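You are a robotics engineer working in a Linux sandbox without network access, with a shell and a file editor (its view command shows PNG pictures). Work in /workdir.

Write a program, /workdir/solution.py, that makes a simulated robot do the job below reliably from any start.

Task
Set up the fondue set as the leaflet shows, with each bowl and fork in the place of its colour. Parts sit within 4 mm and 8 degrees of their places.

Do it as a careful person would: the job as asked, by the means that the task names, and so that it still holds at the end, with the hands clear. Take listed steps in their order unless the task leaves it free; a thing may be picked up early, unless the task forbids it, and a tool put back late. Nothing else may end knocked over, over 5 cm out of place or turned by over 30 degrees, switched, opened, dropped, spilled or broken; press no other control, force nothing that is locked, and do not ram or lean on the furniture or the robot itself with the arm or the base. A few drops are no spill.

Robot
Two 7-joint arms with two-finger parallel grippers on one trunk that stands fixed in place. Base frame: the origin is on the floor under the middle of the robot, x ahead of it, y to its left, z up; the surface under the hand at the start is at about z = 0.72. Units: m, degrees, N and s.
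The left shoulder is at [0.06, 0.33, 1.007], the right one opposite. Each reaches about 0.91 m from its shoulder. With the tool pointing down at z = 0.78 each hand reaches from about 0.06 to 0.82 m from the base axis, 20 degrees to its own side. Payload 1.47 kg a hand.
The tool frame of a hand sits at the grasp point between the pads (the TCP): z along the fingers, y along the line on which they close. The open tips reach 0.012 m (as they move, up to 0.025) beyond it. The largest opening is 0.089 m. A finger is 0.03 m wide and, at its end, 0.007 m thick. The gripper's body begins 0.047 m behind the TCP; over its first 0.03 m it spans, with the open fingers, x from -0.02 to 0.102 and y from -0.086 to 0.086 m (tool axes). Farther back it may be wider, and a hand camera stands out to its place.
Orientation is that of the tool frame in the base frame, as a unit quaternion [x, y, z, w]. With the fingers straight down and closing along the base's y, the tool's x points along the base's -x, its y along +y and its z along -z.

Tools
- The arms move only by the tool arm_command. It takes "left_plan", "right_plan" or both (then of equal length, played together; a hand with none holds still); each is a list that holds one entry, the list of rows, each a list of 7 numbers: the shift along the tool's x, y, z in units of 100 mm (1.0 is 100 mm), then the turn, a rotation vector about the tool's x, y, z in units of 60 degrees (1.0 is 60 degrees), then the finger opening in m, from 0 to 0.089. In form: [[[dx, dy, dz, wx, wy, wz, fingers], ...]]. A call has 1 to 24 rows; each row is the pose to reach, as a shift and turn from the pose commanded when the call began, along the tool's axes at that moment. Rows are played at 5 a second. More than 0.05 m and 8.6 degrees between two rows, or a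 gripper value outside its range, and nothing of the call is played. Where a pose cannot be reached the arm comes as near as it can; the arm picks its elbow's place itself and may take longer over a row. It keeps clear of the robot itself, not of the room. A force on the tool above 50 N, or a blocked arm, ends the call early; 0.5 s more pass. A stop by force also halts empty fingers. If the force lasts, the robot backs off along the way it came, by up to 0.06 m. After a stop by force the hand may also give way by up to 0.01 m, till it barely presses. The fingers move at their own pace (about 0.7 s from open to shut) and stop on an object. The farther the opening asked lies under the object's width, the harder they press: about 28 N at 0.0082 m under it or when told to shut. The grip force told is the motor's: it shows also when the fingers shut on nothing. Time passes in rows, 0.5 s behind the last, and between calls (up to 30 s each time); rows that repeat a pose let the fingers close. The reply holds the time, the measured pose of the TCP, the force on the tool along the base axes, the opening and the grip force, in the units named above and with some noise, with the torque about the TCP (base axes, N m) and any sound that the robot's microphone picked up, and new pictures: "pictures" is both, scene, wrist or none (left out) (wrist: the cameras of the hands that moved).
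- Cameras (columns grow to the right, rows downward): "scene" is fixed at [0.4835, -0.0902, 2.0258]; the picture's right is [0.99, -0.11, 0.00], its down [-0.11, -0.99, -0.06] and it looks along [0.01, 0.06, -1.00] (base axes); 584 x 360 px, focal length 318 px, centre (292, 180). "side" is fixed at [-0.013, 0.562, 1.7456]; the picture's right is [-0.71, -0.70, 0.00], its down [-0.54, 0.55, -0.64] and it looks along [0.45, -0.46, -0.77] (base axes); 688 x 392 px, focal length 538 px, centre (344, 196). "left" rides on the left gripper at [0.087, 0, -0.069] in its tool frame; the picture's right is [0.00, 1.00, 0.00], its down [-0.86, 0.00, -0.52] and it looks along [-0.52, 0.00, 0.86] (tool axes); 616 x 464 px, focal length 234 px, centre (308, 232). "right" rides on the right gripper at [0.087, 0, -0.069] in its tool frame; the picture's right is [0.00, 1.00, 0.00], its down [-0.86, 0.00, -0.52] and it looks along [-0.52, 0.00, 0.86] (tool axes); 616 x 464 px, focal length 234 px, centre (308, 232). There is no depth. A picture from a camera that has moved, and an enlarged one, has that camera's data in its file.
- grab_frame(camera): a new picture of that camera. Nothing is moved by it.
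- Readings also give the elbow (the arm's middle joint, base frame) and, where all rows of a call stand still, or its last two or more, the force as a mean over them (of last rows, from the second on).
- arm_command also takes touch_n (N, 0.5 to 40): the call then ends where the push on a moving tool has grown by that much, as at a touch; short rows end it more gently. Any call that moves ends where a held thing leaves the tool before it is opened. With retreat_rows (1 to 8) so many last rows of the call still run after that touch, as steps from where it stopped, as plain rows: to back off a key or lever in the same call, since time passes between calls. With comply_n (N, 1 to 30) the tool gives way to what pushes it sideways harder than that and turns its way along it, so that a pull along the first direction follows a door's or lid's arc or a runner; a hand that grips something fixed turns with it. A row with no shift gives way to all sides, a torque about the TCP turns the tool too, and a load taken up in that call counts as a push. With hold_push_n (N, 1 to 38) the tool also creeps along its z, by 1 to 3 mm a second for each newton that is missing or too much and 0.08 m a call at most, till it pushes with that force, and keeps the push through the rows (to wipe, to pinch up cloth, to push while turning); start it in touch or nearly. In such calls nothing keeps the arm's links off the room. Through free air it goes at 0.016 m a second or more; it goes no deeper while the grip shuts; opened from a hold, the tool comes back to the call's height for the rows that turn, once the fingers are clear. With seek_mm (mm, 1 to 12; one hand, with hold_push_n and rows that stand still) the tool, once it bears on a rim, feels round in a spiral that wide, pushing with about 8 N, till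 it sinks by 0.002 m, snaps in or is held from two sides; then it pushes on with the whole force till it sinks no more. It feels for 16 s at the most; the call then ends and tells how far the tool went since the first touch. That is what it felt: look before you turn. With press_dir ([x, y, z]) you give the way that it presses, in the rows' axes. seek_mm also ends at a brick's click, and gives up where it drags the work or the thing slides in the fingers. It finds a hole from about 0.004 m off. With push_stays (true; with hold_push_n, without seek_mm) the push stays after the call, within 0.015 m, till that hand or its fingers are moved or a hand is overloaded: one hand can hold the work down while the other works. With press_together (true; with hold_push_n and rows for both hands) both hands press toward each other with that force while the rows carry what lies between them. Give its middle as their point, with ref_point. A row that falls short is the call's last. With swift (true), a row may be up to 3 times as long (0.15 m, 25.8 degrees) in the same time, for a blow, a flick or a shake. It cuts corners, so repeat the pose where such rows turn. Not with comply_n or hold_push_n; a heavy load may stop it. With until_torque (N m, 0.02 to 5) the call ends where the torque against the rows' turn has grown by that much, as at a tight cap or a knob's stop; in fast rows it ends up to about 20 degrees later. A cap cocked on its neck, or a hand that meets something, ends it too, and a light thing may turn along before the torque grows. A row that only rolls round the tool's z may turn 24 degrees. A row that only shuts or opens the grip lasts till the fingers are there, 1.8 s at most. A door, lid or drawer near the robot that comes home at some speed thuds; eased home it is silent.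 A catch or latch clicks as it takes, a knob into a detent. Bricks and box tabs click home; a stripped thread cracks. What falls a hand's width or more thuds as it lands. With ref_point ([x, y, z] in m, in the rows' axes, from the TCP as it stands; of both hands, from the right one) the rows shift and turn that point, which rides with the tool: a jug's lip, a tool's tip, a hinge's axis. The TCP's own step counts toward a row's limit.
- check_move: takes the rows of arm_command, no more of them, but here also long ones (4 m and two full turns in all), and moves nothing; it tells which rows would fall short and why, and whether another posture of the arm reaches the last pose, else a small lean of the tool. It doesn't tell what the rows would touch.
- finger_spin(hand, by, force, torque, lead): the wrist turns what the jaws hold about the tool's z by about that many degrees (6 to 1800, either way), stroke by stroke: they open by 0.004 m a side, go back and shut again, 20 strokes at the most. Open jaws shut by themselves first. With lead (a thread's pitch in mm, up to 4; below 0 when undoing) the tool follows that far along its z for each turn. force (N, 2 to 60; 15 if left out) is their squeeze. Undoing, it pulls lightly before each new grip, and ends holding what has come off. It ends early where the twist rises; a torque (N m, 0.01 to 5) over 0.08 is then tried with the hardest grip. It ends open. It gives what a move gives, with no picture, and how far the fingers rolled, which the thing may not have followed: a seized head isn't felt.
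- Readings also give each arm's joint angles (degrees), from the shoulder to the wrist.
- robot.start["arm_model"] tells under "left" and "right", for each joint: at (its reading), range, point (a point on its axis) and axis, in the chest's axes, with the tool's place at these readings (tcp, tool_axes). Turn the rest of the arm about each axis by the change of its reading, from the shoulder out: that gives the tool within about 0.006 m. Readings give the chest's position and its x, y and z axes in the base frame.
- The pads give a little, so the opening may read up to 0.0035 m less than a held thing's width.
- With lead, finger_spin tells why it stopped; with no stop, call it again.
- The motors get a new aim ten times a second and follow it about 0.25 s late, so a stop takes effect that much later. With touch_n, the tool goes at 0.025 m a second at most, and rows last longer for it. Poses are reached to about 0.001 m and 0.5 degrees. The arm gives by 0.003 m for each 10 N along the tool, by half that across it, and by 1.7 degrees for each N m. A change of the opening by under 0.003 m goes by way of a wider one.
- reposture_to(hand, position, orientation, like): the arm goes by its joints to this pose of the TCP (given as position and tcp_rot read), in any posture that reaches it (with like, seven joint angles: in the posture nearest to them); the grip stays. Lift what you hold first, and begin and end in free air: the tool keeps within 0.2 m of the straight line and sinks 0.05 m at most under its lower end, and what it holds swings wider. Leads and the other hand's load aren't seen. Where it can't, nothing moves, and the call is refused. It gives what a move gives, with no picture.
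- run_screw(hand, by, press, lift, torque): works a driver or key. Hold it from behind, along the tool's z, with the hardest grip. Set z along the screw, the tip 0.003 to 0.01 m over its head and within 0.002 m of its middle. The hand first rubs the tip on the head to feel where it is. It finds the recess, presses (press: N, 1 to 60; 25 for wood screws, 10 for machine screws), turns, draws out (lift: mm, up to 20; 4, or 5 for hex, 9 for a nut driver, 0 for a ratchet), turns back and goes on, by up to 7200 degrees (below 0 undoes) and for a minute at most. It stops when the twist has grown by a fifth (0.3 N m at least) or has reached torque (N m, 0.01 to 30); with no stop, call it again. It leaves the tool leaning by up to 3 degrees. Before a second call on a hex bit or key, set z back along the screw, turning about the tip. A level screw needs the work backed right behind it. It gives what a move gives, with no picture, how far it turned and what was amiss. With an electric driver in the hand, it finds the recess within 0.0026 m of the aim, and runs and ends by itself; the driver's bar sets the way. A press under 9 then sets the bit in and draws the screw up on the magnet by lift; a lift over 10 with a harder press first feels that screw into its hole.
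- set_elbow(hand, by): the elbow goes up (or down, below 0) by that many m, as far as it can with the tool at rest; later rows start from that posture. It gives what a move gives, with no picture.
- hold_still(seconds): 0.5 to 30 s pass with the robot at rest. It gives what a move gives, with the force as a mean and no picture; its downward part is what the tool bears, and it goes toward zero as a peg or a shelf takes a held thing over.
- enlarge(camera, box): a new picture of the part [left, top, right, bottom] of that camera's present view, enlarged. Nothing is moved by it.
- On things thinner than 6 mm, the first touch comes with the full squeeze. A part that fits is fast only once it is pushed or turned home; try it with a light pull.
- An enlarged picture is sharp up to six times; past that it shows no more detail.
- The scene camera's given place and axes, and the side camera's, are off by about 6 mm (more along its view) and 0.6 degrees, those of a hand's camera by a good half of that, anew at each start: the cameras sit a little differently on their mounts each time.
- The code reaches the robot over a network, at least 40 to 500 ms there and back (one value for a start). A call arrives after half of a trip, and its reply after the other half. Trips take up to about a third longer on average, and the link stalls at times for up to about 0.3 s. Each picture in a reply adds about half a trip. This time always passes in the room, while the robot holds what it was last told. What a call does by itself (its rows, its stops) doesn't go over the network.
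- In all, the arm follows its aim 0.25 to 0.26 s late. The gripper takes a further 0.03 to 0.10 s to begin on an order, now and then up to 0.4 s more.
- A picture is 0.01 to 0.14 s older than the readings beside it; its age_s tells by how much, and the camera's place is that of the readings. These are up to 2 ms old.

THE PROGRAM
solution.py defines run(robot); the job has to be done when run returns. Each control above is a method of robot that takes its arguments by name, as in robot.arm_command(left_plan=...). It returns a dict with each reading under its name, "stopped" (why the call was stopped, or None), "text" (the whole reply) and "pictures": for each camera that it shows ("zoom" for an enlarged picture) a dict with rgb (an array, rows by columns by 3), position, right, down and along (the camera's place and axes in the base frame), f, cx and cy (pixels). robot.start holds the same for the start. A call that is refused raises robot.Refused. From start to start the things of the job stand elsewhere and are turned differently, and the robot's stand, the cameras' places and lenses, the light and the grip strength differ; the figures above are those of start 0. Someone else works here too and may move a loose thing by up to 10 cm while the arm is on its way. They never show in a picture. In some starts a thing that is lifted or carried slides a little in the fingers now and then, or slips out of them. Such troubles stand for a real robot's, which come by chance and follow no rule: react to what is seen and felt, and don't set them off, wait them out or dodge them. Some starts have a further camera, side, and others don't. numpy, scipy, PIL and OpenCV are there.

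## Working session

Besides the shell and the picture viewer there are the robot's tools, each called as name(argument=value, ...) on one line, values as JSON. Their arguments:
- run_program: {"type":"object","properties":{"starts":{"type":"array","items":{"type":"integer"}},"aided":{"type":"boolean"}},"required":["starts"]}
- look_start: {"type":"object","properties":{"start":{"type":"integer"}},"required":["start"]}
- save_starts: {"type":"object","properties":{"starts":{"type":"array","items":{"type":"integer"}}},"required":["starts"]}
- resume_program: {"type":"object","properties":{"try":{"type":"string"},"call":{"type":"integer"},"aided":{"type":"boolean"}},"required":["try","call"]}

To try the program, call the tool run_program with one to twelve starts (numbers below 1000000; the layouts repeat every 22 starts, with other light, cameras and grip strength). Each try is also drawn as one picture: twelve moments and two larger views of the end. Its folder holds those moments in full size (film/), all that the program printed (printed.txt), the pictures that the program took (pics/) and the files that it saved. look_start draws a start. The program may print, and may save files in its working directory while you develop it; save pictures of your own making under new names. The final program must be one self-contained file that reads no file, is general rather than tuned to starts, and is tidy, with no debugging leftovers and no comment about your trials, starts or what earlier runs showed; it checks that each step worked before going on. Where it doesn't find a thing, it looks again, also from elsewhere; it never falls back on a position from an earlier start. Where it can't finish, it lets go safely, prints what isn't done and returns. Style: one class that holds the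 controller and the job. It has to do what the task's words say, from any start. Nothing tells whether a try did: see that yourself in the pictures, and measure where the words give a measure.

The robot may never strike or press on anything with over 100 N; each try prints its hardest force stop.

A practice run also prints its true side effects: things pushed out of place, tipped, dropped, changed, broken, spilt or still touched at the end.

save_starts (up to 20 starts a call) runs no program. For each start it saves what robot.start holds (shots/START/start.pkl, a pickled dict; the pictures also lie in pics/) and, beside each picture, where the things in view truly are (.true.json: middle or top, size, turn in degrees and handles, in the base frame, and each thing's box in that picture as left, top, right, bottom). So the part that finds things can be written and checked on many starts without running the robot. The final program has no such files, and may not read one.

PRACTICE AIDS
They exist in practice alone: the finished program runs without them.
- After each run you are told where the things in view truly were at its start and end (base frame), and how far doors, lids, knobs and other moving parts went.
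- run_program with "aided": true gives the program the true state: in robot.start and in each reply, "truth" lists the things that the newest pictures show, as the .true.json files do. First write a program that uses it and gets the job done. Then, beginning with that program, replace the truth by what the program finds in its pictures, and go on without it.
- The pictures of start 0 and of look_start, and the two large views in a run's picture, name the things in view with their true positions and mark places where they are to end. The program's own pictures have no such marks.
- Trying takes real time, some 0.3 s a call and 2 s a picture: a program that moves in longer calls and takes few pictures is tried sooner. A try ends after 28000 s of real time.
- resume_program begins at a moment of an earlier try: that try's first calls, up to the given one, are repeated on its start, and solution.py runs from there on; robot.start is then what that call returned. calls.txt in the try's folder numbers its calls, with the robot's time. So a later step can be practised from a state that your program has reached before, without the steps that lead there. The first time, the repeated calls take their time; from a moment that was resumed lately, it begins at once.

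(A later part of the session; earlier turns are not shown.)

```bash
cd /workdir; mkdir -p dev; cat > dev/tab.py <<'E'
import json,glob,pickle,sys
def truth(s):
    out={}
    for f in sorted(glob.glob(f'shots/{s}/pics/*.true.json')):
        for t in json.load(open(f))['things']:
            out[(t['name'],tuple(t['centre']))]=t
    return list(out.values())
if __name__=='__main__':
  for s in range(24):
    d=pickle.load(open(f'shots/{s}/start.pkl','rb'))
    print('---',s,list(d['pictures']),d['left_position'],d['right_position'], [ (p['f'],p['rgb'].shape[:2]) for p in d['pictures'].values()])
    print('  '+'; '.join(f"{t['name'].replace('fondue ','').replace(' dip','').replace('stand ','')} {t['centre'][0]:.3f},{t['centre'][1]:.3f},{t['centre'][2]:.3f}"+(f" y{t['yaw']:.0f}" if t['name'] in('fondue board','fondue pot','pot ring') else '')+(f" T{t['tilt']}" if t['tilt'] else '') for t in sorted(truth(s),key=lambda t:t['name'].split()[-1])))
E
python3 dev/tab.py
```

```text
--- 0 ['scene', 'right', 'left', 'side'] [0.3198, 0.635, 1.1108] [0.4418, -0.1372, 1.025] [(318.0, (360, 584)), (233.5, (464, 616)), (233.5, (464, 616)), (538.5, (392, 688))]
  board 0.543,-0.080,0.779 y-1; red bowl 0.499,0.082,0.741; yellow bowl 0.647,0.408,0.741; green bowl 0.360,0.100,0.741; blue bowl 0.521,0.252,0.749; candle cup 0.378,-0.539,0.732; red fork 0.640,0.245,0.824; yellow fork 0.640,0.345,0.824; green fork 0.640,0.195,0.824; leg 0.415,0.195,0.768; leg 0.470,0.195,0.768; leg 0.525,0.195,0.768; lid 0.537,-0.471,0.750 T12; tea light 0.311,-0.427,0.728; pot 0.455,-0.310,0.758 y0; pot ring 0.597,-0.278,0.744 y-90
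--- 1 ['scene', 'right', 'left', 'side'] [0.3468, 0.182, 1.1005] [0.4161, -0.2028, 1.0369] [(303.3, (360, 584)), (233.5, (464, 616)), (233.5, (464, 616)), (538.5, (392, 688))]
  board 0.574,-0.119,0.779 y178; red bowl 0.430,0.226,0.741; yellow bowl 0.839,0.191,0.741; green bowl 0.678,0.264,0.749; blue bowl 0.423,0.132,0.741; candle cup 0.433,-0.426,0.732; red fork 0.740,0.145,0.824; yellow fork 0.740,0.245,0.824; green fork 0.740,0.095,0.824; leg 0.515,0.095,0.768; leg 0.570,0.095,0.768; leg 0.625,0.095,0.768; lid 0.709,-0.499,0.757; tea light 0.576,-0.582,0.733 T17; pot 0.561,-0.411,0.758 y3; pot ring 0.701,-0.371,0.744 y-87
--- 2 ['scene', 'right', 'left', 'side'] [0.4061, 0.2222, 1.0262] [0.3817, -0.0877, 1.1082] [(373.3, (360, 584)), (233.5, (464, 616)), (233.5, (464, 616)), (321.5, (392, 688))]
  board 0.543,-0.072,0.779 y-175; red bowl 0.409,0.284,0.749; yellow bowl 0.579,0.402,0.741; green bowl 0.477,0.375,0.749; blue bowl 0.671,0.102,0.741; candle cup 0.335,-0.457,0.732; red fork 0.640,0.245,0.824; yellow fork 0.640,0.345,0.824; green fork 0.640,0.195,0.824; leg 0.415,0.195,0.768; leg 0.470,0.195,0.768; leg 0.525,0.195,0.768; lid 0.624,-0.478,0.750 T11; tea light 0.463,-0.606,0.728; pot 0.455,-0.310,0.758 y0; pot ring 0.597,-0.278,0.744 y-90
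--- 3 ['scene', 'right', 'left', 'side'] [0.3776, 0.2675, 1.1135] [0.3723, -0.1218, 1.0714] [(494.5, (360, 584)), (233.5, (464, 616)), (233.5, (464, 616)), (340.2, (392, 688))]
  board 0.645,-0.080,0.779 y-90; red bowl 0.446,0.289,0.741; yellow bowl 0.439,0.092,0.741; green bowl 0.618,0.332,0.749; blue bowl 0.645,0.259,0.749; candle cup 0.430,-0.539,0.732; red fork 0.768,0.229,0.824; yellow fork 0.755,0.328,0.824; green fork 0.775,0.180,0.824; leg 0.553,0.148,0.768; leg 0.607,0.156,0.768; leg 0.661,0.164,0.768; lid 0.461,-0.330,0.746 T6; tea light 0.789,-0.227,0.728; pot 0.429,-0.125,0.750 y-145; pot ring 0.699,-0.341,0.744 y-93
--- 4 ['scene', 'right', 'left', 'side'] [0.4242, 0.185, 1.0722] [0.3779, -0.1028, 1.0687] [(481.4, (360, 584)), (233.5, (464, 616)), (233.5, (464, 616)), (317.1, (392, 688))]
  board 0.667,-0.126,0.779 y-95; red bowl 0.718,0.312,0.741; yellow bowl 0.449,-0.049,0.741; green bowl 0.855,0.244,0.741; blue bowl 0.438,0.224,0.741; candle cup 0.453,-0.203,0.732; red fork 0.740,0.145,0.824; yellow fork 0.740,0.245,0.824; green fork 0.740,0.095,0.824; leg 0.515,0.095,0.768; leg 0.570,0.095,0.768; leg 0.625,0.095,0.768; lid 0.769,-0.554,0.754 T14; tea light 0.578,-0.658,0.728; pot 0.570,-0.424,0.758 y4; pot ring 0.710,-0.383,0.744 y-86
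--- 5 ['scene', 'right', 'left', 'side'] [0.3963, 0.2391, 1.0591] [0.3773, -0.1048, 1.1212] [(418.9, (360, 584)), (233.5, (464, 616)), (233.5, (464, 616)), (333.3, (392, 688))]
  board 0.586,-0.036,0.779 y85; red bowl 0.775,0.291,0.741; yellow bowl 0.566,0.249,0.749; green bowl 0.494,0.409,0.741; blue bowl 0.351,0.255,0.745 T15; candle cup 0.328,-0.519,0.732; red fork 0.623,0.229,0.824; yellow fork 0.627,0.329,0.824; green fork 0.621,0.179,0.824; leg 0.396,0.187,0.768; leg 0.451,0.185,0.768; leg 0.506,0.183,0.768; lid 0.638,-0.484,0.749 T10; tea light 0.485,-0.438,0.736; pot 0.368,-0.300,0.755 y0 T10; pot ring 0.597,-0.278,0.744 y-90
--- 6 ['scene', 'right', 'left', 'side'] [0.4023, 0.229, 1.0558] [0.3735, -0.1181, 1.0795] [(448.5, (360, 584)), (233.5, (464, 616)), (233.5, (464, 616)), (315.3, (392, 688))]
  board 0.508,-0.032,0.779 y-172; red bowl 0.409,0.318,0.749; yellow bowl 0.558,0.237,0.749; green bowl 0.592,0.329,0.749; blue bowl 0.336,0.176,0.741; candle cup 0.588,-0.543,0.732; red fork 0.648,0.208,0.824; yellow fork 0.657,0.307,0.824; green fork 0.643,0.158,0.824; leg 0.419,0.179,0.768; leg 0.474,0.174,0.768; leg 0.529,0.169,0.768; lid 0.597,-0.406,0.757; tea light 0.768,-0.318,0.728; pot 0.394,-0.302,0.758 y-27; pot ring 0.597,-0.278,0.744 y-90
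--- 7 ['scene', 'right', 'left', 'side'] [0.406, 0.3468, 1.0442] [0.3903, -0.0314, 1.073] [(477.6, (360, 584)), (233.5, (464, 616)), (233.5, (464, 616)), (538.5, (392, 688))]
  board 0.623,-0.027,0.779 y-179; red bowl 0.744,0.432,0.741; yellow bowl 0.434,0.278,0.741; green bowl 0.845,0.356,0.741; blue bowl 0.528,0.416,0.741; candle cup 0.443,-0.259,0.732; red fork 0.740,0.245,0.824; yellow fork 0.740,0.345,0.824; green fork 0.740,0.195,0.824; leg 0.515,0.195,0.768; leg 0.570,0.195,0.768; leg 0.625,0.195,0.768; lid 0.704,-0.494,0.749 T10; tea light 0.439,-0.354,0.728; pot 0.567,-0.309,0.758 y-4; pot ring 0.711,-0.287,0.744 y-94
--- 8 ['scene', 'right', 'left', 'side'] [0.4534, 0.2541, 1.0464] [0.4219, -0.1906, 1.0416] [(494.5, (360, 584)), (233.5, (464, 616)), (233.5, (464, 616)), (375.3, (392, 688))]
  board 0.591,-0.108,0.779 y4; red bowl 0.743,0.291,0.741; yellow bowl 0.497,0.152,0.749; green bowl 0.463,0.298,0.741; blue bowl 0.635,0.233,0.749; candle cup 0.555,-0.595,0.732; red fork 0.711,0.111,0.824; yellow fork 0.711,0.211,0.824; green fork 0.711,0.061,0.824; leg 0.486,0.062,0.768; leg 0.541,0.061,0.768; leg 0.596,0.061,0.768; lid 0.727,-0.518,0.750 T11; tea light 0.591,-0.513,0.736; pot 0.442,-0.417,0.758 y-163; pot ring 0.663,-0.334,0.744 y-93
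--- 9 ['scene', 'right', 'left', 'side'] [0.4712, 0.3407, 1.0319] [0.3873, -0.0574, 1.0733] [(391.3, (360, 584)), (233.5, (464, 616)), (233.5, (464, 616)), (492.0, (392, 688))]
  board 0.479,-0.025,0.779 y11; red bowl 0.348,0.175,0.741; yellow bowl 0.472,0.251,0.749; green bowl 0.582,0.281,0.749; blue bowl 0.840,0.308,0.741; candle cup 0.535,-0.403,0.740; red fork 0.640,0.245,0.824; yellow fork 0.640,0.345,0.824; green fork 0.640,0.195,0.824; leg 0.415,0.195,0.768; leg 0.470,0.195,0.768; leg 0.525,0.195,0.768; lid 0.666,-0.463,0.754 T16; tea light 0.470,-0.542,0.728; pot 0.339,-0.278,0.750 y1; pot ring 0.613,-0.293,0.744 y-90
--- 10 ['scene', 'right', 'left', 'side'] [0.4211, 0.3184, 1.0389] [0.3801, -0.095, 1.1277] [(409.8, (360, 584)), (233.5, (464, 616)), (233.5, (464, 616)), (304.3, (392, 688))]
  board 0.604,-0.022,0.779 y-98; red bowl 0.640,0.394,0.749; yellow bowl 0.421,0.338,0.741; green bowl 0.389,0.067,0.741; blue bowl 0.629,0.300,0.749; candle cup 0.390,-0.501,0.732; red fork 0.761,0.284,0.824; yellow fork 0.761,0.384,0.824; green fork 0.761,0.234,0.824; leg 0.536,0.234,0.768; leg 0.591,0.234,0.768; leg 0.646,0.234,0.768; lid 0.499,-0.521,0.741 T1; tea light 0.611,-0.546,0.728; pot 0.404,-0.352,0.749 y-94 T20; pot ring 0.647,-0.278,0.744 y-90
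--- 11 ['scene', 'right', 'left', 'side'] [0.3952, 0.2411, 1.1067] [0.4595, -0.0551, 1.0337] [(264.4, (360, 584)), (233.5, (464, 616)), (233.5, (464, 616)), (538.5, (392, 688))]
  board 0.553,-0.029,0.779 y-91; red bowl 0.853,0.358,0.741; yellow bowl 0.761,0.349,0.741; green bowl 0.328,0.196,0.741; blue bowl 0.456,0.407,0.741; candle cup 0.333,-0.292,0.732; red fork 0.640,0.245,0.824; yellow fork 0.640,0.345,0.824; green fork 0.640,0.195,0.824; leg 0.415,0.195,0.768; leg 0.470,0.195,0.768; leg 0.525,0.195,0.768; lid 0.597,-0.497,0.746 T6; tea light 0.327,-0.392,0.728; pot 0.455,-0.310,0.758 y0; pot ring 0.597,-0.278,0.744 y-90
--- 12 ['scene', 'right', 'left', 'side'] [0.4122, 0.2104, 1.0717] [0.5348, -0.0829, 1.0209] [(386.9, (360, 584)), (233.5, (464, 616)), (233.5, (464, 616)), (524.3, (392, 688))]
  board 0.492,-0.031,0.779 y-87; red bowl 0.327,0.128,0.741; yellow bowl 0.804,0.256,0.741; green bowl 0.542,0.403,0.745 T12; blue bowl 0.555,0.296,0.749; candle cup 0.500,-0.527,0.732; red fork 0.640,0.245,0.824; yellow fork 0.640,0.345,0.824; green fork 0.640,0.195,0.824; leg 0.415,0.195,0.768; leg 0.470,0.195,0.768; leg 0.525,0.195,0.768; lid 0.636,-0.474,0.750 T12; tea light 0.706,-0.277,0.728; pot 0.425,-0.342,0.758 y44; pot ring 0.597,-0.278,0.744 y-90
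--- 13 ['scene', 'right', 'left', 'side'] [0.4142, 0.2067, 1.0812] [0.3684, -0.1332, 1.1259] [(484.2, (360, 584)), (233.5, (464, 616)), (233.5, (464, 616)), (538.5, (392, 688))]
  board 0.639,-0.120,0.779 y-94; red bowl 0.509,0.292,0.746 T19; yellow bowl 0.453,-0.101,0.741; green bowl 0.415,0.199,0.741; blue bowl 0.457,-0.017,0.741; candle cup 0.454,-0.247,0.732; red fork 0.740,0.145,0.824; yellow fork 0.740,0.245,0.824; green fork 0.740,0.095,0.824; leg 0.515,0.095,0.768; leg 0.570,0.095,0.768; leg 0.625,0.095,0.768; lid 0.731,-0.529,0.757 T7; tea light 0.542,-0.669,0.728; pot 0.500,-0.520,0.758 y-93; pot ring 0.697,-0.378,0.744 y-90
--- 14 ['scene', 'right', 'left', 'side'] [0.4685, 0.31, 1.0224] [0.3868, -0.0622, 1.0887] [(494.5, (360, 584)), (233.5, (464, 616)), (233.5, (464, 616)), (311.4, (392, 688))]
  board 0.513,-0.004,0.779 y-174; red bowl 0.774,0.294,0.741; yellow bowl 0.559,0.288,0.749; green bowl 0.335,0.172,0.741; blue bowl 0.443,0.298,0.749; candle cup 0.318,-0.487,0.732; red fork 0.644,0.252,0.824; yellow fork 0.644,0.352,0.824; green fork 0.644,0.202,0.824; leg 0.419,0.201,0.768; leg 0.474,0.201,0.768; leg 0.529,0.201,0.768; lid 0.630,-0.411,0.757; tea light 0.424,-0.539,0.728; pot 0.445,-0.285,0.758 y162; pot ring 0.603,-0.254,0.744 y-87
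--- 15 ['scene', 'right', 'left', 'side'] [0.3514, 0.3014, 1.0983] [0.3849, -0.0728, 1.1038] [(425.1, (360, 584)), (233.5, (464, 616)), (233.5, (464, 616)), (330.1, (392, 688))]
  board 0.525,-0.067,0.779 y3; red bowl 0.798,0.351,0.741; yellow bowl 0.369,0.100,0.741; green bowl 0.545,0.312,0.749; blue bowl 0.392,0.368,0.749; candle cup 0.329,-0.461,0.732; red fork 0.616,0.272,0.824; yellow fork 0.610,0.372,0.824; green fork 0.619,0.222,0.824; leg 0.395,0.208,0.768; leg 0.450,0.211,0.768; leg 0.505,0.215,0.768; lid 0.626,-0.470,0.752 T13; tea light 0.317,-0.364,0.728; pot 0.465,-0.349,0.758 y13; pot ring 0.596,-0.286,0.744 y-77
--- 16 ['scene', 'right', 'left', 'side'] [0.3681, 0.134, 1.1157] [0.4325, -0.1649, 1.0489] [(393.1, (360, 584)), (233.5, (464, 616)), (233.5, (464, 616)), (408.5, (392, 688))]
  board 0.676,-0.132,0.779 y95; red bowl 0.492,0.309,0.741; yellow bowl 0.851,0.264,0.741; green bowl 0.648,0.251,0.749; blue bowl 0.408,0.149,0.741; candle cup 0.496,-0.144,0.732; red fork 0.740,0.145,0.824; yellow fork 0.740,0.245,0.824; green fork 0.740,0.095,0.824; leg 0.515,0.095,0.768; leg 0.570,0.095,0.768; leg 0.625,0.095,0.768; lid 0.753,-0.578,0.750 T11; tea light 0.413,-0.381,0.728; pot 0.550,-0.483,0.758 y176; pot ring 0.692,-0.384,0.744 y-85
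--- 17 ['scene', 'right', 'left', 'side'] [0.3792, 0.2653, 1.0753] [0.3896, -0.0387, 1.0904] [(471.9, (360, 584)), (233.5, (464, 616)), (233.5, (464, 616)), (356.5, (392, 688))]
  board 0.623,-0.014,0.779 y-94; red bowl 0.595,0.418,0.741; yellow bowl 0.426,0.130,0.741; green bowl 0.618,0.286,0.749; blue bowl 0.842,0.380,0.741; candle cup 0.451,-0.055,0.732; red fork 0.740,0.245,0.824; yellow fork 0.740,0.345,0.824; green fork 0.740,0.195,0.824; leg 0.515,0.195,0.768; leg 0.570,0.195,0.768; leg 0.625,0.195,0.768; lid 0.760,-0.480,0.749 T11; tea light 0.870,-0.334,0.728; pot 0.511,-0.452,0.758 y-54; pot ring 0.667,-0.297,0.744 y-82
--- 18 ['scene', 'right', 'left', 'side'] [0.3529, 0.2996, 1.1179] [0.3903, -0.0326, 1.0644] [(309.9, (360, 584)), (233.5, (464, 616)), (233.5, (464, 616)), (402.5, (392, 688))]
  board 0.504,0.025,0.779 y-82; red bowl 0.387,0.449,0.745 T14; yellow bowl 0.328,0.037,0.741; green bowl 0.476,0.463,0.741; blue bowl 0.771,0.430,0.741; candle cup 0.296,-0.401,0.732; red fork 0.590,0.295,0.824; yellow fork 0.590,0.395,0.824; green fork 0.590,0.245,0.824; leg 0.365,0.245,0.768; leg 0.420,0.245,0.768; leg 0.475,0.245,0.768; lid 0.616,-0.424,0.753 T14; tea light 0.380,-0.487,0.728; pot 0.320,-0.244,0.750 y63; pot ring 0.576,-0.245,0.744 y-91
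--- 19 ['scene', 'right', 'left', 'side'] [0.3518, 0.172, 1.1126] [0.4535, -0.0933, 1.0492] [(438.7, (360, 584)), (233.5, (464, 616)), (233.5, (464, 616)), (538.5, (392, 688))]
  board 0.530,-0.028,0.779 y-88; red bowl 0.820,0.199,0.741; yellow bowl 0.567,0.256,0.749; green bowl 0.325,0.329,0.741; blue bowl 0.338,0.100,0.741; candle cup 0.373,-0.440,0.737 T15; red fork 0.640,0.245,0.824; yellow fork 0.640,0.345,0.824; green fork 0.640,0.195,0.824; leg 0.415,0.195,0.768; leg 0.470,0.195,0.768; leg 0.525,0.195,0.768; lid 0.600,-0.478,0.750 T11; tea light 0.474,-0.247,0.736; pot 0.373,-0.293,0.756 y179 T11; pot ring 0.597,-0.278,0.744 y-90
--- 20 ['scene', 'right', 'left', 'side'] [0.3783, 0.2668, 1.1281] [0.3672, -0.1365, 1.0889] [(303.2, (360, 584)), (233.5, (464, 616)), (233.5, (464, 616)), (339.8, (392, 688))]
  board 0.553,-0.020,0.779 y-96; red bowl 0.836,0.266,0.741; yellow bowl 0.334,0.155,0.741; green bowl 0.554,0.256,0.749; blue bowl 0.344,0.049,0.741; candle cup 0.450,-0.534,0.732; red fork 0.640,0.245,0.824; yellow fork 0.640,0.345,0.824; green fork 0.640,0.195,0.824; leg 0.415,0.195,0.768; leg 0.470,0.195,0.768; leg 0.525,0.195,0.768; lid 0.620,-0.461,0.751 T12; tea light 0.376,-0.475,0.728; pot 0.449,-0.297,0.758 y-1; pot ring 0.592,-0.267,0.744 y-91
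--- 21 ['scene', 'right', 'left', 'side'] [0.3701, 0.2779, 1.1238] [0.4628, -0.0014, 1.0573] [(465.0, (360, 584)), (233.5, (464, 616)), (233.5, (464, 616)), (484.3, (392, 688))]
  board 0.533,0.028,0.779 y-94; red bowl 0.387,0.451,0.745 T14; yellow bowl 0.543,0.409,0.749; green bowl 0.310,0.020,0.741; blue bowl 0.807,0.306,0.741; candle cup 0.291,-0.385,0.732; red fork 0.600,0.301,0.824; yellow fork 0.599,0.401,0.824; green fork 0.601,0.251,0.824; leg 0.376,0.247,0.768; leg 0.431,0.248,0.768; leg 0.486,0.249,0.768; lid 0.568,-0.429,0.750 T11; tea light 0.447,-0.451,0.728; pot 0.281,-0.154,0.750 y-27; pot ring 0.547,-0.228,0.744 y-90
--- 22 ['scene', 'right', 'left', 'side'] [0.3578, 0.1591, 1.1205] [0.3644, -0.1433, 1.0799] [(379.7, (360, 584)), (233.5, (464, 616)), (233.5, (464, 616)), (391.4, (392, 688))]
  board 0.544,-0.080,0.779 y-1; red bowl 0.499,0.082,0.741; yellow bowl 0.647,0.408,0.741; green bowl 0.360,0.101,0.741; blue bowl 0.521,0.252,0.749; candle cup 0.378,-0.539,0.732; red fork 0.640,0.245,0.824; yellow fork 0.640,0.345,0.824; green fork 0.640,0.195,0.824; leg 0.415,0.195,0.768; leg 0.470,0.195,0.768; leg 0.525,0.195,0.768; lid 0.537,-0.471,0.750 T12; tea light 0.312,-0.427,0.728; pot 0.455,-0.310,0.758 y0; pot ring 0.597,-0.278,0.744 y-90
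--- 23 ['scene', 'right', 'left', 'side'] [0.3592, 0.1556, 1.0957] [0.4185, -0.1976, 1.0559] [(325.7, (360, 584)), (233.5, (464, 616)), (233.5, (464, 616)), (359.8, (392, 688))]
  board 0.574,-0.119,0.779 y178; red bowl 0.430,0.226,0.741; yellow bowl 0.839,0.191,0.741; green bowl 0.678,0.264,0.749; blue bowl 0.423,0.132,0.741; candle cup 0.433,-0.426,0.732; red fork 0.740,0.145,0.824; yellow fork 0.740,0.245,0.824; green fork 0.740,0.095,0.824; leg 0.515,0.095,0.768; leg 0.570,0.095,0.768; leg 0.625,0.095,0.768; lid 0.709,-0.499,0.757; tea light 0.576,-0.582,0.733 T17; pot 0.561,-0.411,0.758 y3; pot ring 0.701,-0.371,0.744 y-87
```

```bash
cd /workdir; cat > dev/base.py <<'E'
import numpy as np, cv2, pickle, time
from scipy.spatial.transform import Rotation as Rot, Slerp

def down(yaw=0.0, pitch=0.0):
    """tool pointing down, camera side turned by yaw; pitch>0 leans the fingers forward (away from camera side)"""
    return Rot.from_euler('z', yaw, degrees=True) * Rot.from_euler('y', -pitch, degrees=True) * Rot.from_quat([0, 1, 0, 0])

class Base:
    def __init__(s, robot):
        s.r = robot; s.last = robot.start
        s.cmd = {h: (np.array(robot.start[h+'_position']), Rot.from_quat(robot.start[h+'_tcp_rot'])) for h in ('left','right')}
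        s.w = {h: 0.089 for h in ('left','right')}
        s.n = 0
    def pose(s, h):
        return np.array(s.last[h+'_position']), Rot.from_quat(s.last[h+'_tcp_rot'])
    def move(s, h, p, R=None, w=None, step=0.04, **kw):
        p0, R0 = s.cmd[h]
        p = np.array(p, float); R = R0 if R is None else R
        if w is not None: s.w[h] = w
        rv = (R0.inv()*R).as_rotvec()
        n = int(max(1, np.ceil(np.linalg.norm(p-p0)/step), np.ceil(np.degrees(np.linalg.norm(rv))/8)))
        ps = [(p0+(p-p0)*k/n, R0*Rot.from_rotvec(rv*k/n)) for k in range(1, n+1)]
        while ps:
            ch, ps = ps[:24], ps[24:]
            p0, R0 = s.cmd[h]
            rows = [list(R0.inv().apply(q-p0)*10)+list(np.degrees((R0.inv()*Q).as_rotvec())/60)+[s.w[h]] for q, Q in ch]
            s.last = s.r.arm_command(**{h+'_plan': [[[float(v) for v in r] for r in rows]]}, **kw)
            s.cmd[h] = ch[-1]
            if s.last['stopped']:
                print('STOP', s.last['stopped']); s.cmd[h] = s.pose(h); break
        e = s.pose(h)[0]-s.cmd[h][0]
        print('move', h, np.round(p,4), 'err', np.round(e*1000,1), 'rot', round(np.degrees((s.pose(h)[1].inv()*s.cmd[h][1]).magnitude()),2), 't', s.last['time_s'], s.last[h+'_joint angles'])
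        return s.last
    def save(s, name, pic):
        pickle.dump(pic, open(f'{name}.pkl', 'wb'))
        cv2.imwrite(f'{name}.png', pic['rgb'][..., ::-1])
    def zoom(s, name, cam, box):
        r = s.r.enlarge(camera=cam, box=box)
        s.save(name, r['pictures']['zoom']); return r
    def grab(s, name, cam):
        r = s.r.grab_frame(camera=cam)
        s.save(name, r['pictures'][cam]); return r
E
cat dev/base.py > solution.py; cat >> solution.py <<'E'

def run(robot):
    b = Base(robot)
    r = b.zoom('side_leaf', 'side', [125, 35, 325, 245])
    print(r['text']); print({k:(v.shape if k=='rgb' else v) for k,v in r['pictures']['zoom'].items()})
    b.move('right', [0.60, 0.0, 1.05], down(0, 20))
    r = b.grab('leaf1', 'right'); print(r['text'])
    b.move('right', [0.66, 0.05, 1.0], down(0, 15))
    b.grab('leaf2', 'right')
    b.zoom('leaf2a', 'right', [108, 50, 508, 350])
    b.move('right', [0.56, -0.08, 0.98], down(0, -20))
    b.grab('board', 'right')
    b.zoom('board_z', 'right', [158, 60, 458, 300])
    b.move('right', [0.56, -0.38, 0.98], down(0, -20))
    b.grab('pot', 'right')
    b.zoom('pot_z', 'right', [158, 60, 458, 300])
    b.move('left', [0.56, 0.27, 1.0], down(0, -10))
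    b.grab('legs', 'left')
    b.zoom('legs_z', 'left', [158, 60, 458, 300])
E
```

```text
(no output)
```

run_program(starts=[0])

```text
start 0: the program ran to its end; ended at 14 s after 15 calls; force stops 0; side effects: none; picture: runs/004_start0/film.png
truly, at the start (base frame, m): fondue board middle [0.543, -0.08, 0.779], turned -1.0 degrees; stand leg middle [0.415, 0.195, 0.768], turned -90.0 degrees; stand leg middle [0.47, 0.195, 0.768], turned -90.0 degrees; stand leg middle [0.525, 0.195, 0.768], turned -90.0 degrees; candle cup middle [0.378, -0.539, 0.732], turned 54.0 degrees; tea light middle [0.311, -0.427, 0.728], turned -75.0 degrees; pot ring middle [0.597, -0.278, 0.744], turned -90.0 degrees; fondue pot middle [0.455, -0.31, 0.758], turned 0.0 degrees; fondue lid middle [0.537, -0.471, 0.75], turned -90.0 degrees; red dip bowl middle [0.499, 0.082, 0.741], turned -45.0 degrees; red fondue fork middle [0.64, 0.245, 0.824], turned -90.0 degrees; yellow dip bowl middle [0.647, 0.408, 0.741], turned -33.0 degrees; yellow fondue fork middle [0.64, 0.345, 0.824], turned -90.0 degrees; green dip bowl middle [0.36, 0.1, 0.741], turned -15.0 degrees; green fondue fork middle [0.64, 0.195, 0.824], turned -90.0 degrees; blue dip bowl middle [0.521, 0.252, 0.749], turned -32.0 degrees
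truly, at the end (base frame, m): fondue board middle [0.543, -0.08, 0.779], turned -1.0 degrees; stand leg middle [0.415, 0.195, 0.768], turned -90.0 degrees; stand leg middle [0.47, 0.195, 0.768], turned -90.0 degrees; stand leg middle [0.525, 0.195, 0.768], turned -90.0 degrees; candle cup middle [0.378, -0.539, 0.732], turned 54.0 degrees; tea light middle [0.311, -0.427, 0.728], turned -75.0 degrees; pot ring middle [0.597, -0.278, 0.744], turned -90.0 degrees; fondue pot middle [0.455, -0.31, 0.758], turned 0.0 degrees; fondue lid middle [0.537, -0.471, 0.75], turned -90.0 degrees; red dip bowl middle [0.499, 0.082, 0.741], turned -45.0 degrees; red fondue fork middle [0.64, 0.245, 0.824], turned -90.0 degrees; yellow dip bowl middle [0.647, 0.408, 0.741], turned -33.0 degrees; yellow fondue fork middle [0.64, 0.345, 0.824], turned -90.0 degrees; green dip bowl middle [0.36, 0.1, 0.741], turned -15.0 degrees; green fondue fork middle [0.64, 0.195, 0.824], turned -90.0 degrees; blue dip bowl middle [0.521, 0.252, 0.749], turned -32.0 degrees
1.87 times; it has an f, cx and cy of its own
{'position': array([-0.013 ,  0.562 ,  1.7456]), 'right': array([-0.7136, -0.7006,  0.    ]), 'down': array([-0.5366,  0.5465, -0.6429]), 'along': array([ 0.4504, -0.4588, -0.7659]), 'f': 1005.2, 'cx': 566.1, 'cy': 300.5, 'age_s': 0.128, 'rgb': (392, 688, 3)}
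move right [0.6  0.   1.05] err [-0.1 -0.8  0.3] rot 0.22 t 2.6 [57.4, 19.2, -27.2, 86.9, -2.5, 59.0, -146.1]
taken
move right [0.66 0.05 1.  ] err [-0.6 -0.5  0.6] rot 0.26 t 4.0 [46.8, 42.6, -21.9, 56.7, 7.1, 69.9, -149.9]
move right [ 0.56 -0.08  0.98] err [-1.8  0.4  0.4] rot 0.18 t 6.5 [34.6, 36.1, -18.8, 64.4, 17.3, 100.1, -162.5]
move right [ 0.56 -0.38  0.98] err [-0.2 -1.6 -0.1] rot 0.18 t 9.0 [-32.1, 27.2, 36.0, 81.9, -14.3, 95.9, -175.5]
move left [0.56 0.27 1.  ] err [0.3 1.9 1.8] rot 0.27 t 13.9 [-117.3, -63.5, 77.5, 87.2, 57.8, 111.2, 148.0]
```

```bash
cd /workdir; ls -R runs/004_start0; cat runs/004_start0/calls.txt
```

```text
runs/004_start0:
board.pkl
board.png
board_z.pkl
board_z.png
calls.txt
film
film.png
leaf1.pkl
leaf1.png
leaf2.pkl
leaf2.png
leaf2a.pkl
leaf2a.png
legs.pkl
legs.png
legs_z.pkl
legs_z.png
pics
pot.pkl
pot.png
pot_z.pkl
pot_z.png
printed.txt
side_leaf.pkl
side_leaf.png
solution.py

runs/004_start0/film:
00_0s.png
01_0s.png
02_7s.png
03_7s.png
04_7s.png
05_7s.png
06_14s.png
07_14s.png
08_14s.png
09_14s.png
10_14s.png
11_14s.png

runs/004_start0/pics:
000_left.json
000_left.png
000_right.json
000_right.png
000_scene.json
000_scene.png
000_side.json
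000_side.png
001_zoom.json
001_zoom.png
003_right.json
003_right.png
005_right.json
005_right.png
006_zoom.json
006_zoom.png
009_right.json
009_right.png
010_zoom.json
010_zoom.png
012_right.json
012_right.png
013_zoom.json
013_zoom.png
016_left.json
016_left.png
017_zoom.json
017_zoom.png
1 0.1 s enlarge
2 2.6 s arm_command
3 2.7 s grab_frame
4 4.0 s arm_command
5 4.1 s grab_frame
6 4.2 s enlarge
7 6.5 s arm_command
8 6.6 s grab_frame
9 6.7 s enlarge
10 9.0 s arm_command
11 9.1 s grab_frame
12 9.2 s enlarge
13 13.9 s arm_command
14 13.9 s grab_frame
15 14.0 s enlarge
```

View /workdir/runs/004_start0/leaf2.png

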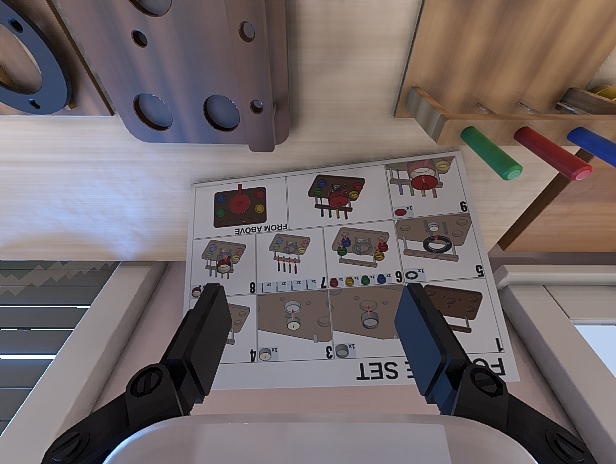

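View /workdir/runs/004_start0/side_leaf.png

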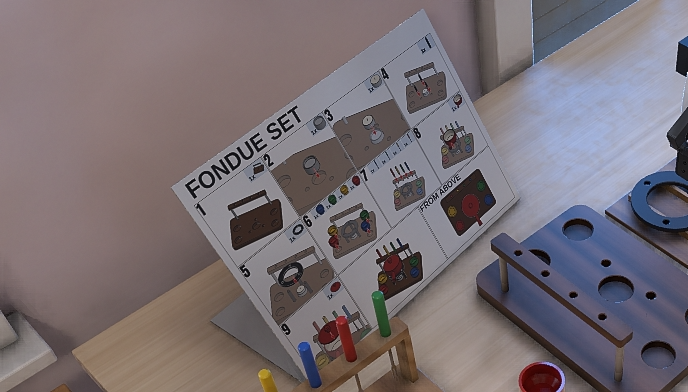

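View /workdir/runs/004_start0/board_z.png

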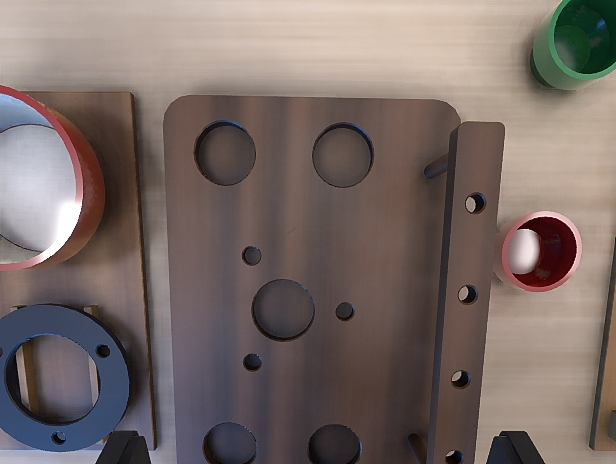

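View /workdir/runs/004_start0/pot_z.png

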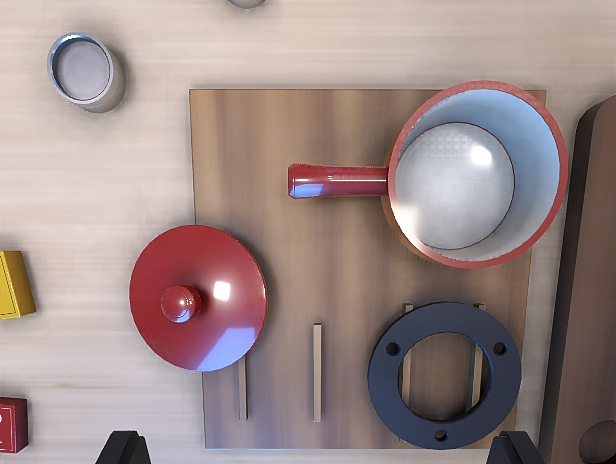

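View /workdir/runs/004_start0/legs.png

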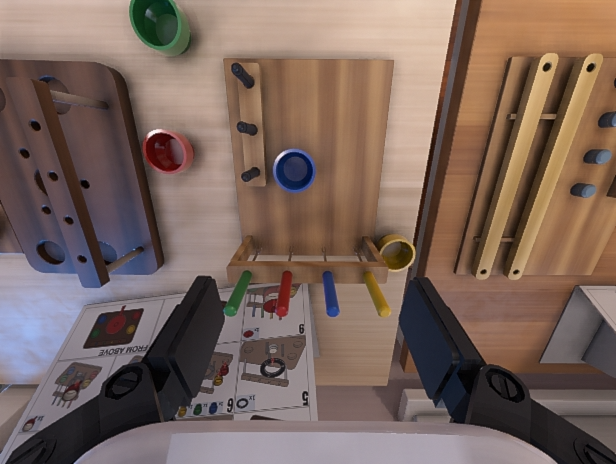

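```bash
cd /workdir; cat dev/base.py > solution.py; cat >> solution.py <<'E'

def run(robot):
    b = Base(robot)
    b.move('right', [0.66, 0.05, 1.0], down(0, 15), w=0.089)
    b.grab('leaf2', 'right')
    b.move('right', [0.69, 0.05, 1.03], down(0, 5), w=0.089)
    b.move('right', [0.68, 0.05, 1.05], down(0, 25), w=0.089)
    b.grab('leaf3', 'right')
    k=0
    for y in range(110,300,65):
        for x in range(190,480,95):
            b.zoom(f'lz{k:02d}', 'right', [x, y, x+103, y+77]); k+=1
E
```

```text
(no output)
```

run_program(starts=[0])

```text
start 0: the program ran to its end; ended at 6 s after 17 calls; force stops 0; side effects: none; picture: runs/005_start0/film.png
truly, at the start (base frame, m): fondue board middle [0.543, -0.08, 0.779], turned -1.0 degrees; stand leg middle [0.415, 0.195, 0.768], turned -90.0 degrees; stand leg middle [0.47, 0.195, 0.768], turned -90.0 degrees; stand leg middle [0.525, 0.195, 0.768], turned -90.0 degrees; candle cup middle [0.378, -0.539, 0.732], turned 54.0 degrees; tea light middle [0.311, -0.427, 0.728], turned -75.0 degrees; pot ring middle [0.597, -0.278, 0.744], turned -90.0 degrees; fondue pot middle [0.455, -0.31, 0.758], turned 0.0 degrees; fondue lid middle [0.537, -0.471, 0.75], turned -90.0 degrees; red dip bowl middle [0.499, 0.082, 0.741], turned -45.0 degrees; red fondue fork middle [0.64, 0.245, 0.824], turned -90.0 degrees; yellow dip bowl middle [0.647, 0.408, 0.741], turned -33.0 degrees; yellow fondue fork middle [0.64, 0.345, 0.824], turned -90.0 degrees; green dip bowl middle [0.36, 0.1, 0.741], turned -15.0 degrees; green fondue fork middle [0.64, 0.195, 0.824], turned -90.0 degrees; blue dip bowl middle [0.521, 0.252, 0.749], turned -32.0 degrees
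truly, at the end (base frame, m): fondue board middle [0.543, -0.08, 0.779], turned -1.0 degrees; stand leg middle [0.415, 0.195, 0.768], turned -90.0 degrees; stand leg middle [0.47, 0.195, 0.768], turned -90.0 degrees; stand leg middle [0.525, 0.195, 0.768], turned -90.0 degrees; candle cup middle [0.378, -0.539, 0.732], turned 54.0 degrees; tea light middle [0.311, -0.427, 0.728], turned -75.0 degrees; pot ring middle [0.597, -0.278, 0.744], turned -90.0 degrees; fondue pot middle [0.455, -0.31, 0.758], turned 0.0 degrees; fondue lid middle [0.537, -0.471, 0.75], turned -90.0 degrees; red dip bowl middle [0.499, 0.082, 0.741], turned -45.0 degrees; red fondue fork middle [0.64, 0.245, 0.824], turned -90.0 degrees; yellow dip bowl middle [0.647, 0.408, 0.741], turned -33.0 degrees; yellow fondue fork middle [0.64, 0.345, 0.824], turned -90.0 degrees; green dip bowl middle [0.36, 0.1, 0.741], turned -15.0 degrees; green fondue fork middle [0.64, 0.195, 0.824], turned -90.0 degrees; blue dip bowl middle [0.521, 0.252, 0.749], turned -32.0 degrees
move right [0.66 0.05 1.  ] err [ 1.4 -3.   0.4] rot 0.39 t 2.3 [48.8, 43.8, -26.6, 56.1, 11.2, 70.6, -151.4]
move right [0.69 0.05 1.03] err [-18.3  -2.6 -19. ] rot 6.26 t 3.3 [40.6, 55.3, -23.6, 31.1, 14.0, 85.8, -151.2]
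move right [0.68 0.05 1.05] err [-21.8  -1.9 -20.4] rot 6.22 t 4.5 [63.6, 32.6, -36.8, 79.5, 1.5, 47.2, -145.1]
```

```bash
cd /workdir; cat > dev/leafmosaic.py <<'E'
import sys,glob,pickle,numpy as np,cv2
d=sys.argv[1]
ps=[pickle.load(open(f,'rb')) for f in sorted(glob.glob(d+'/lz*.pkl'))]
base=pickle.load(open(d+'/leaf3.pkl','rb'))
S=6;W,H=616*S,464*S
out=cv2.resize(base['rgb'],(W,H))
for p in ps:
    s=base['f']*S/p['f']
    M=np.array([[s,0,base['cx']*S-s*p['cx']],[0,s,base['cy']*S-s*p['cy']]])
    im=cv2.warpAffine(p['rgb'],M,(W,H)); m=cv2.warpAffine(np.ones(p['rgb'].shape[:2],np.uint8),M,(W,H),flags=cv2.INTER_NEAREST)
    m=cv2.erode(m,np.ones((3,3)))
    out[m>0]=im[m>0]
out=out[100*S:330*S,180*S:590*S][::-1,::-1]
cv2.imwrite('pics/leafmos.png',out[...,::-1]); print(out.shape)
E
python3 dev/leafmosaic.py runs/005_start0
```

```text
(1380, 2460, 3)
```

View /workdir/pics/leafmos.png

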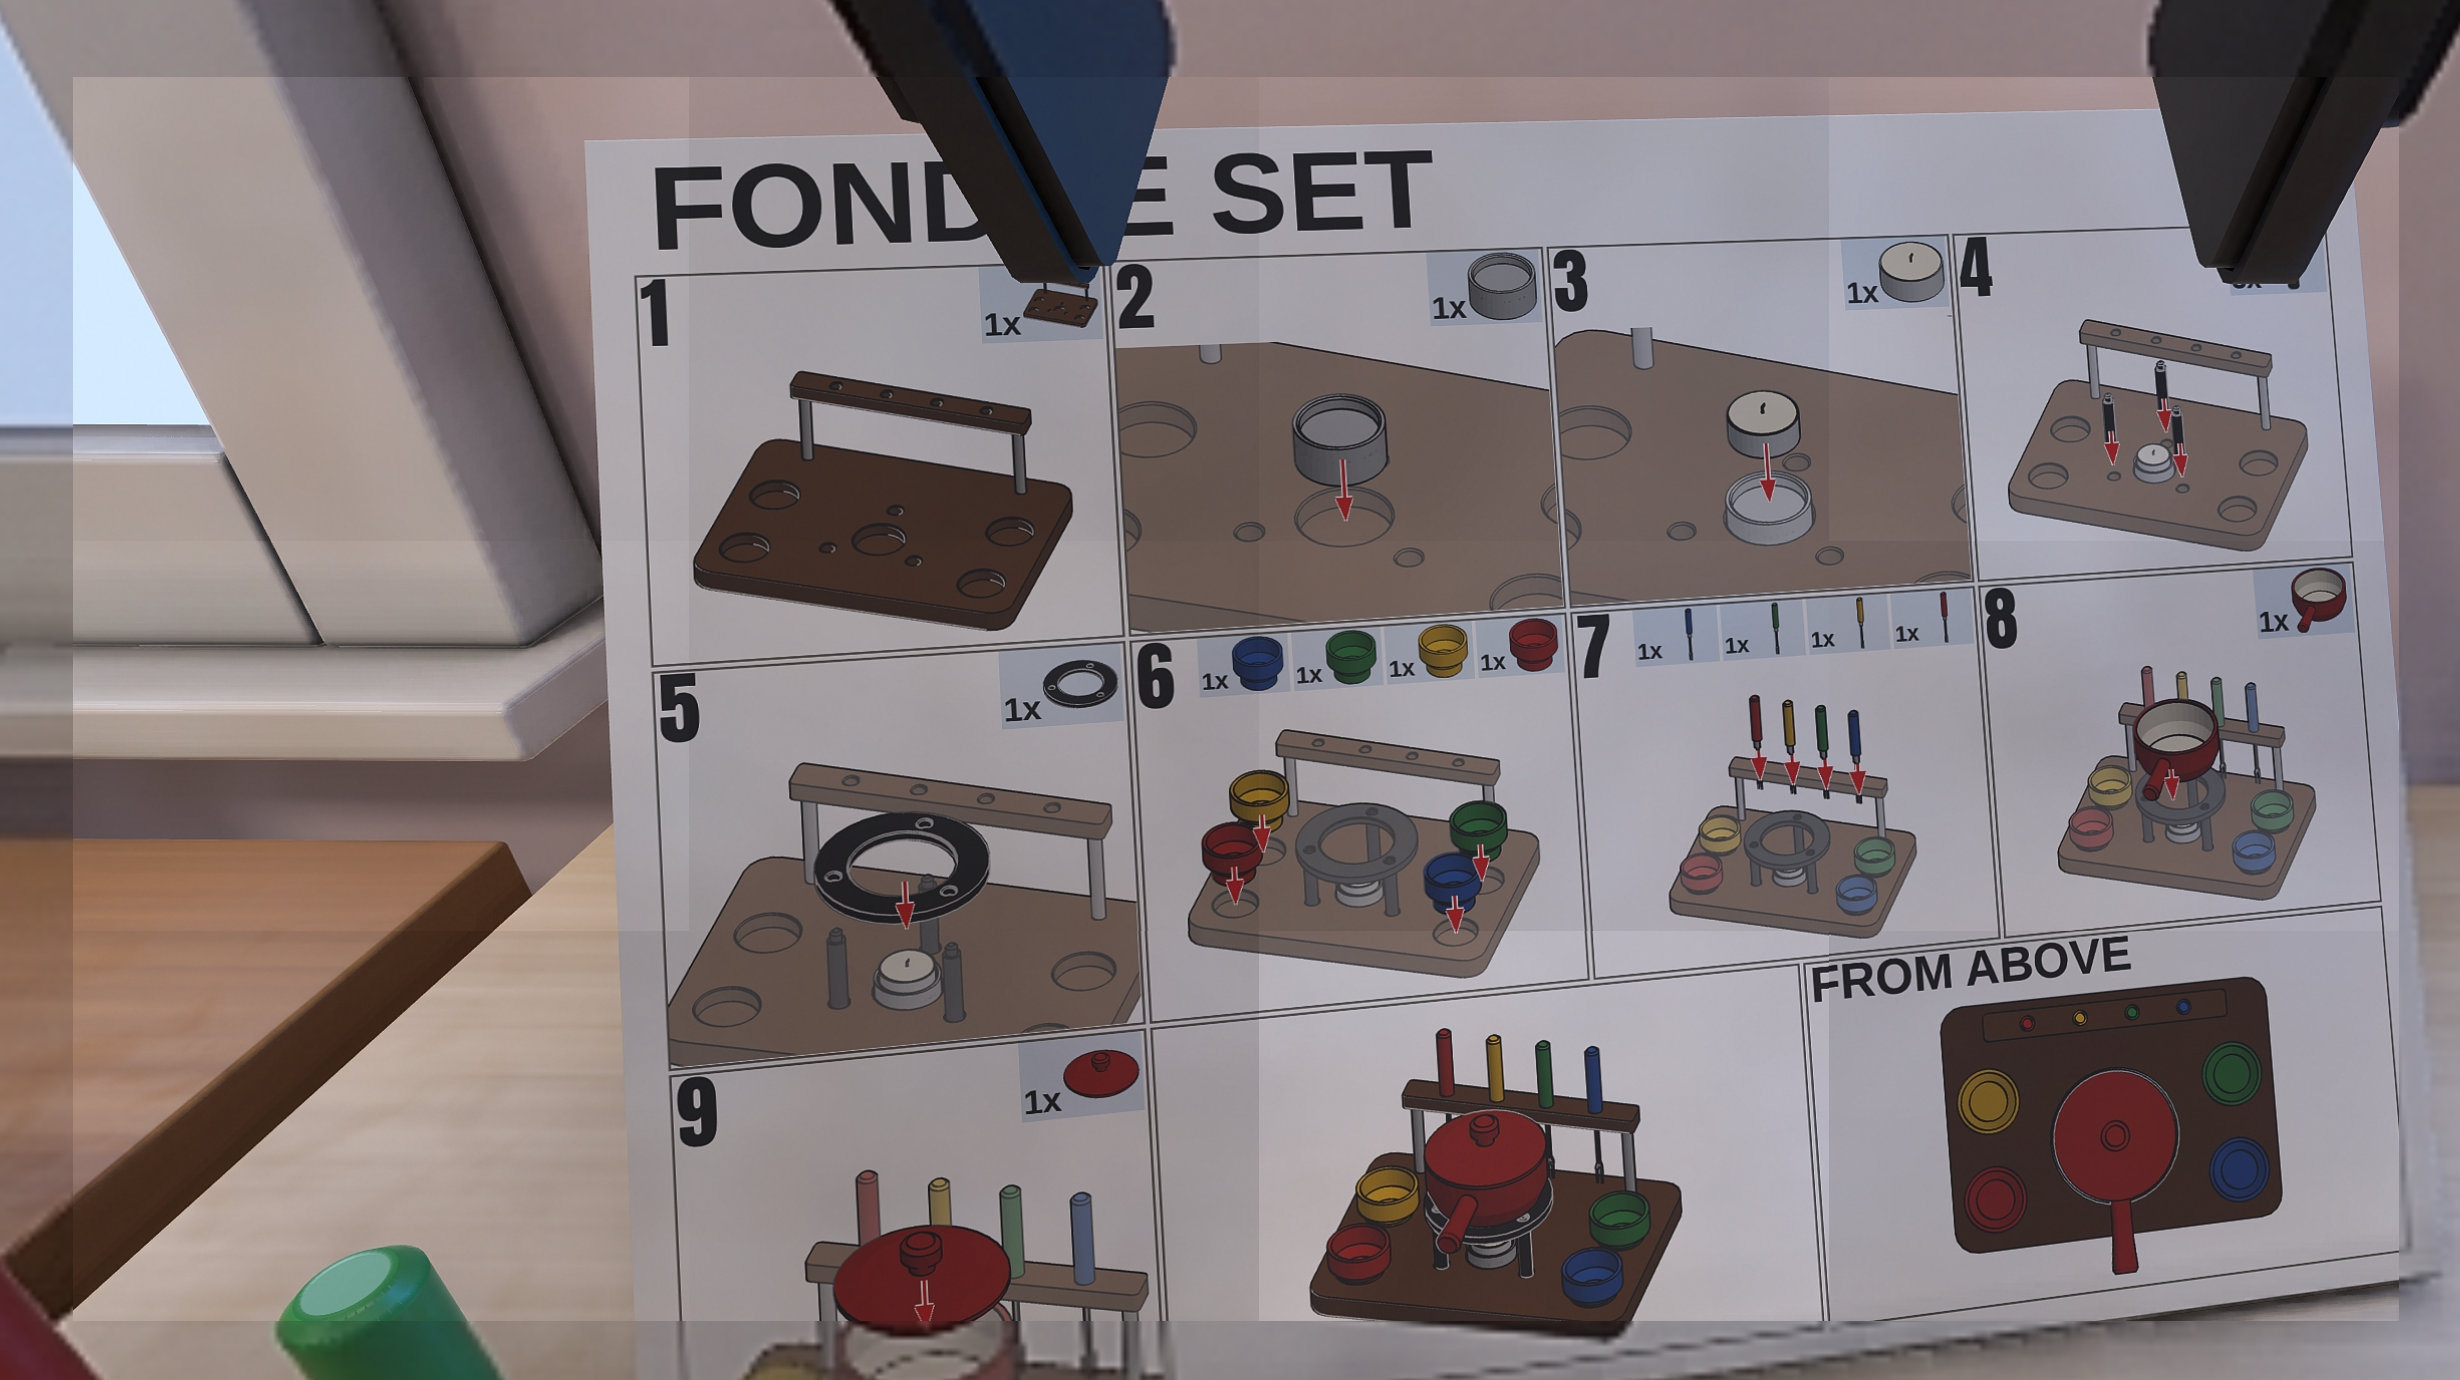

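```bash
cd /workdir; cat > dev/montage.py <<'E'
import sys,pickle,numpy as np,cv2
cam=sys.argv[1]; ss=[int(a) for a in sys.argv[2].split(',')]; cols=int(sys.argv[3])
ims=[]
for s in ss:
    d=pickle.load(open(f'shots/{s}/start.pkl','rb'))
    if cam not in d['pictures']: print('no',cam,s); continue
    im=d['pictures'][cam]['rgb'][...,::-1].copy(); cv2.putText(im,str(s),(5,25),0,0.9,(0,255,255),2); ims.append(im)
while len(ims)%cols: ims.append(ims[0]*0)
cv2.imwrite('pics/mont.png',np.vstack([np.hstack(ims[i:i+cols]) for i in range(0,len(ims),cols)]))
E
python3 dev/montage.py side 1,2,3,4,5,6,7,8,9,10,11,12 3; cp pics/mont.png pics/mont1.png;  python3 dev/montage.py scene 1,2,3,4,5,6,7,8,9,10,11,12 3
```

```text
(no output)
```

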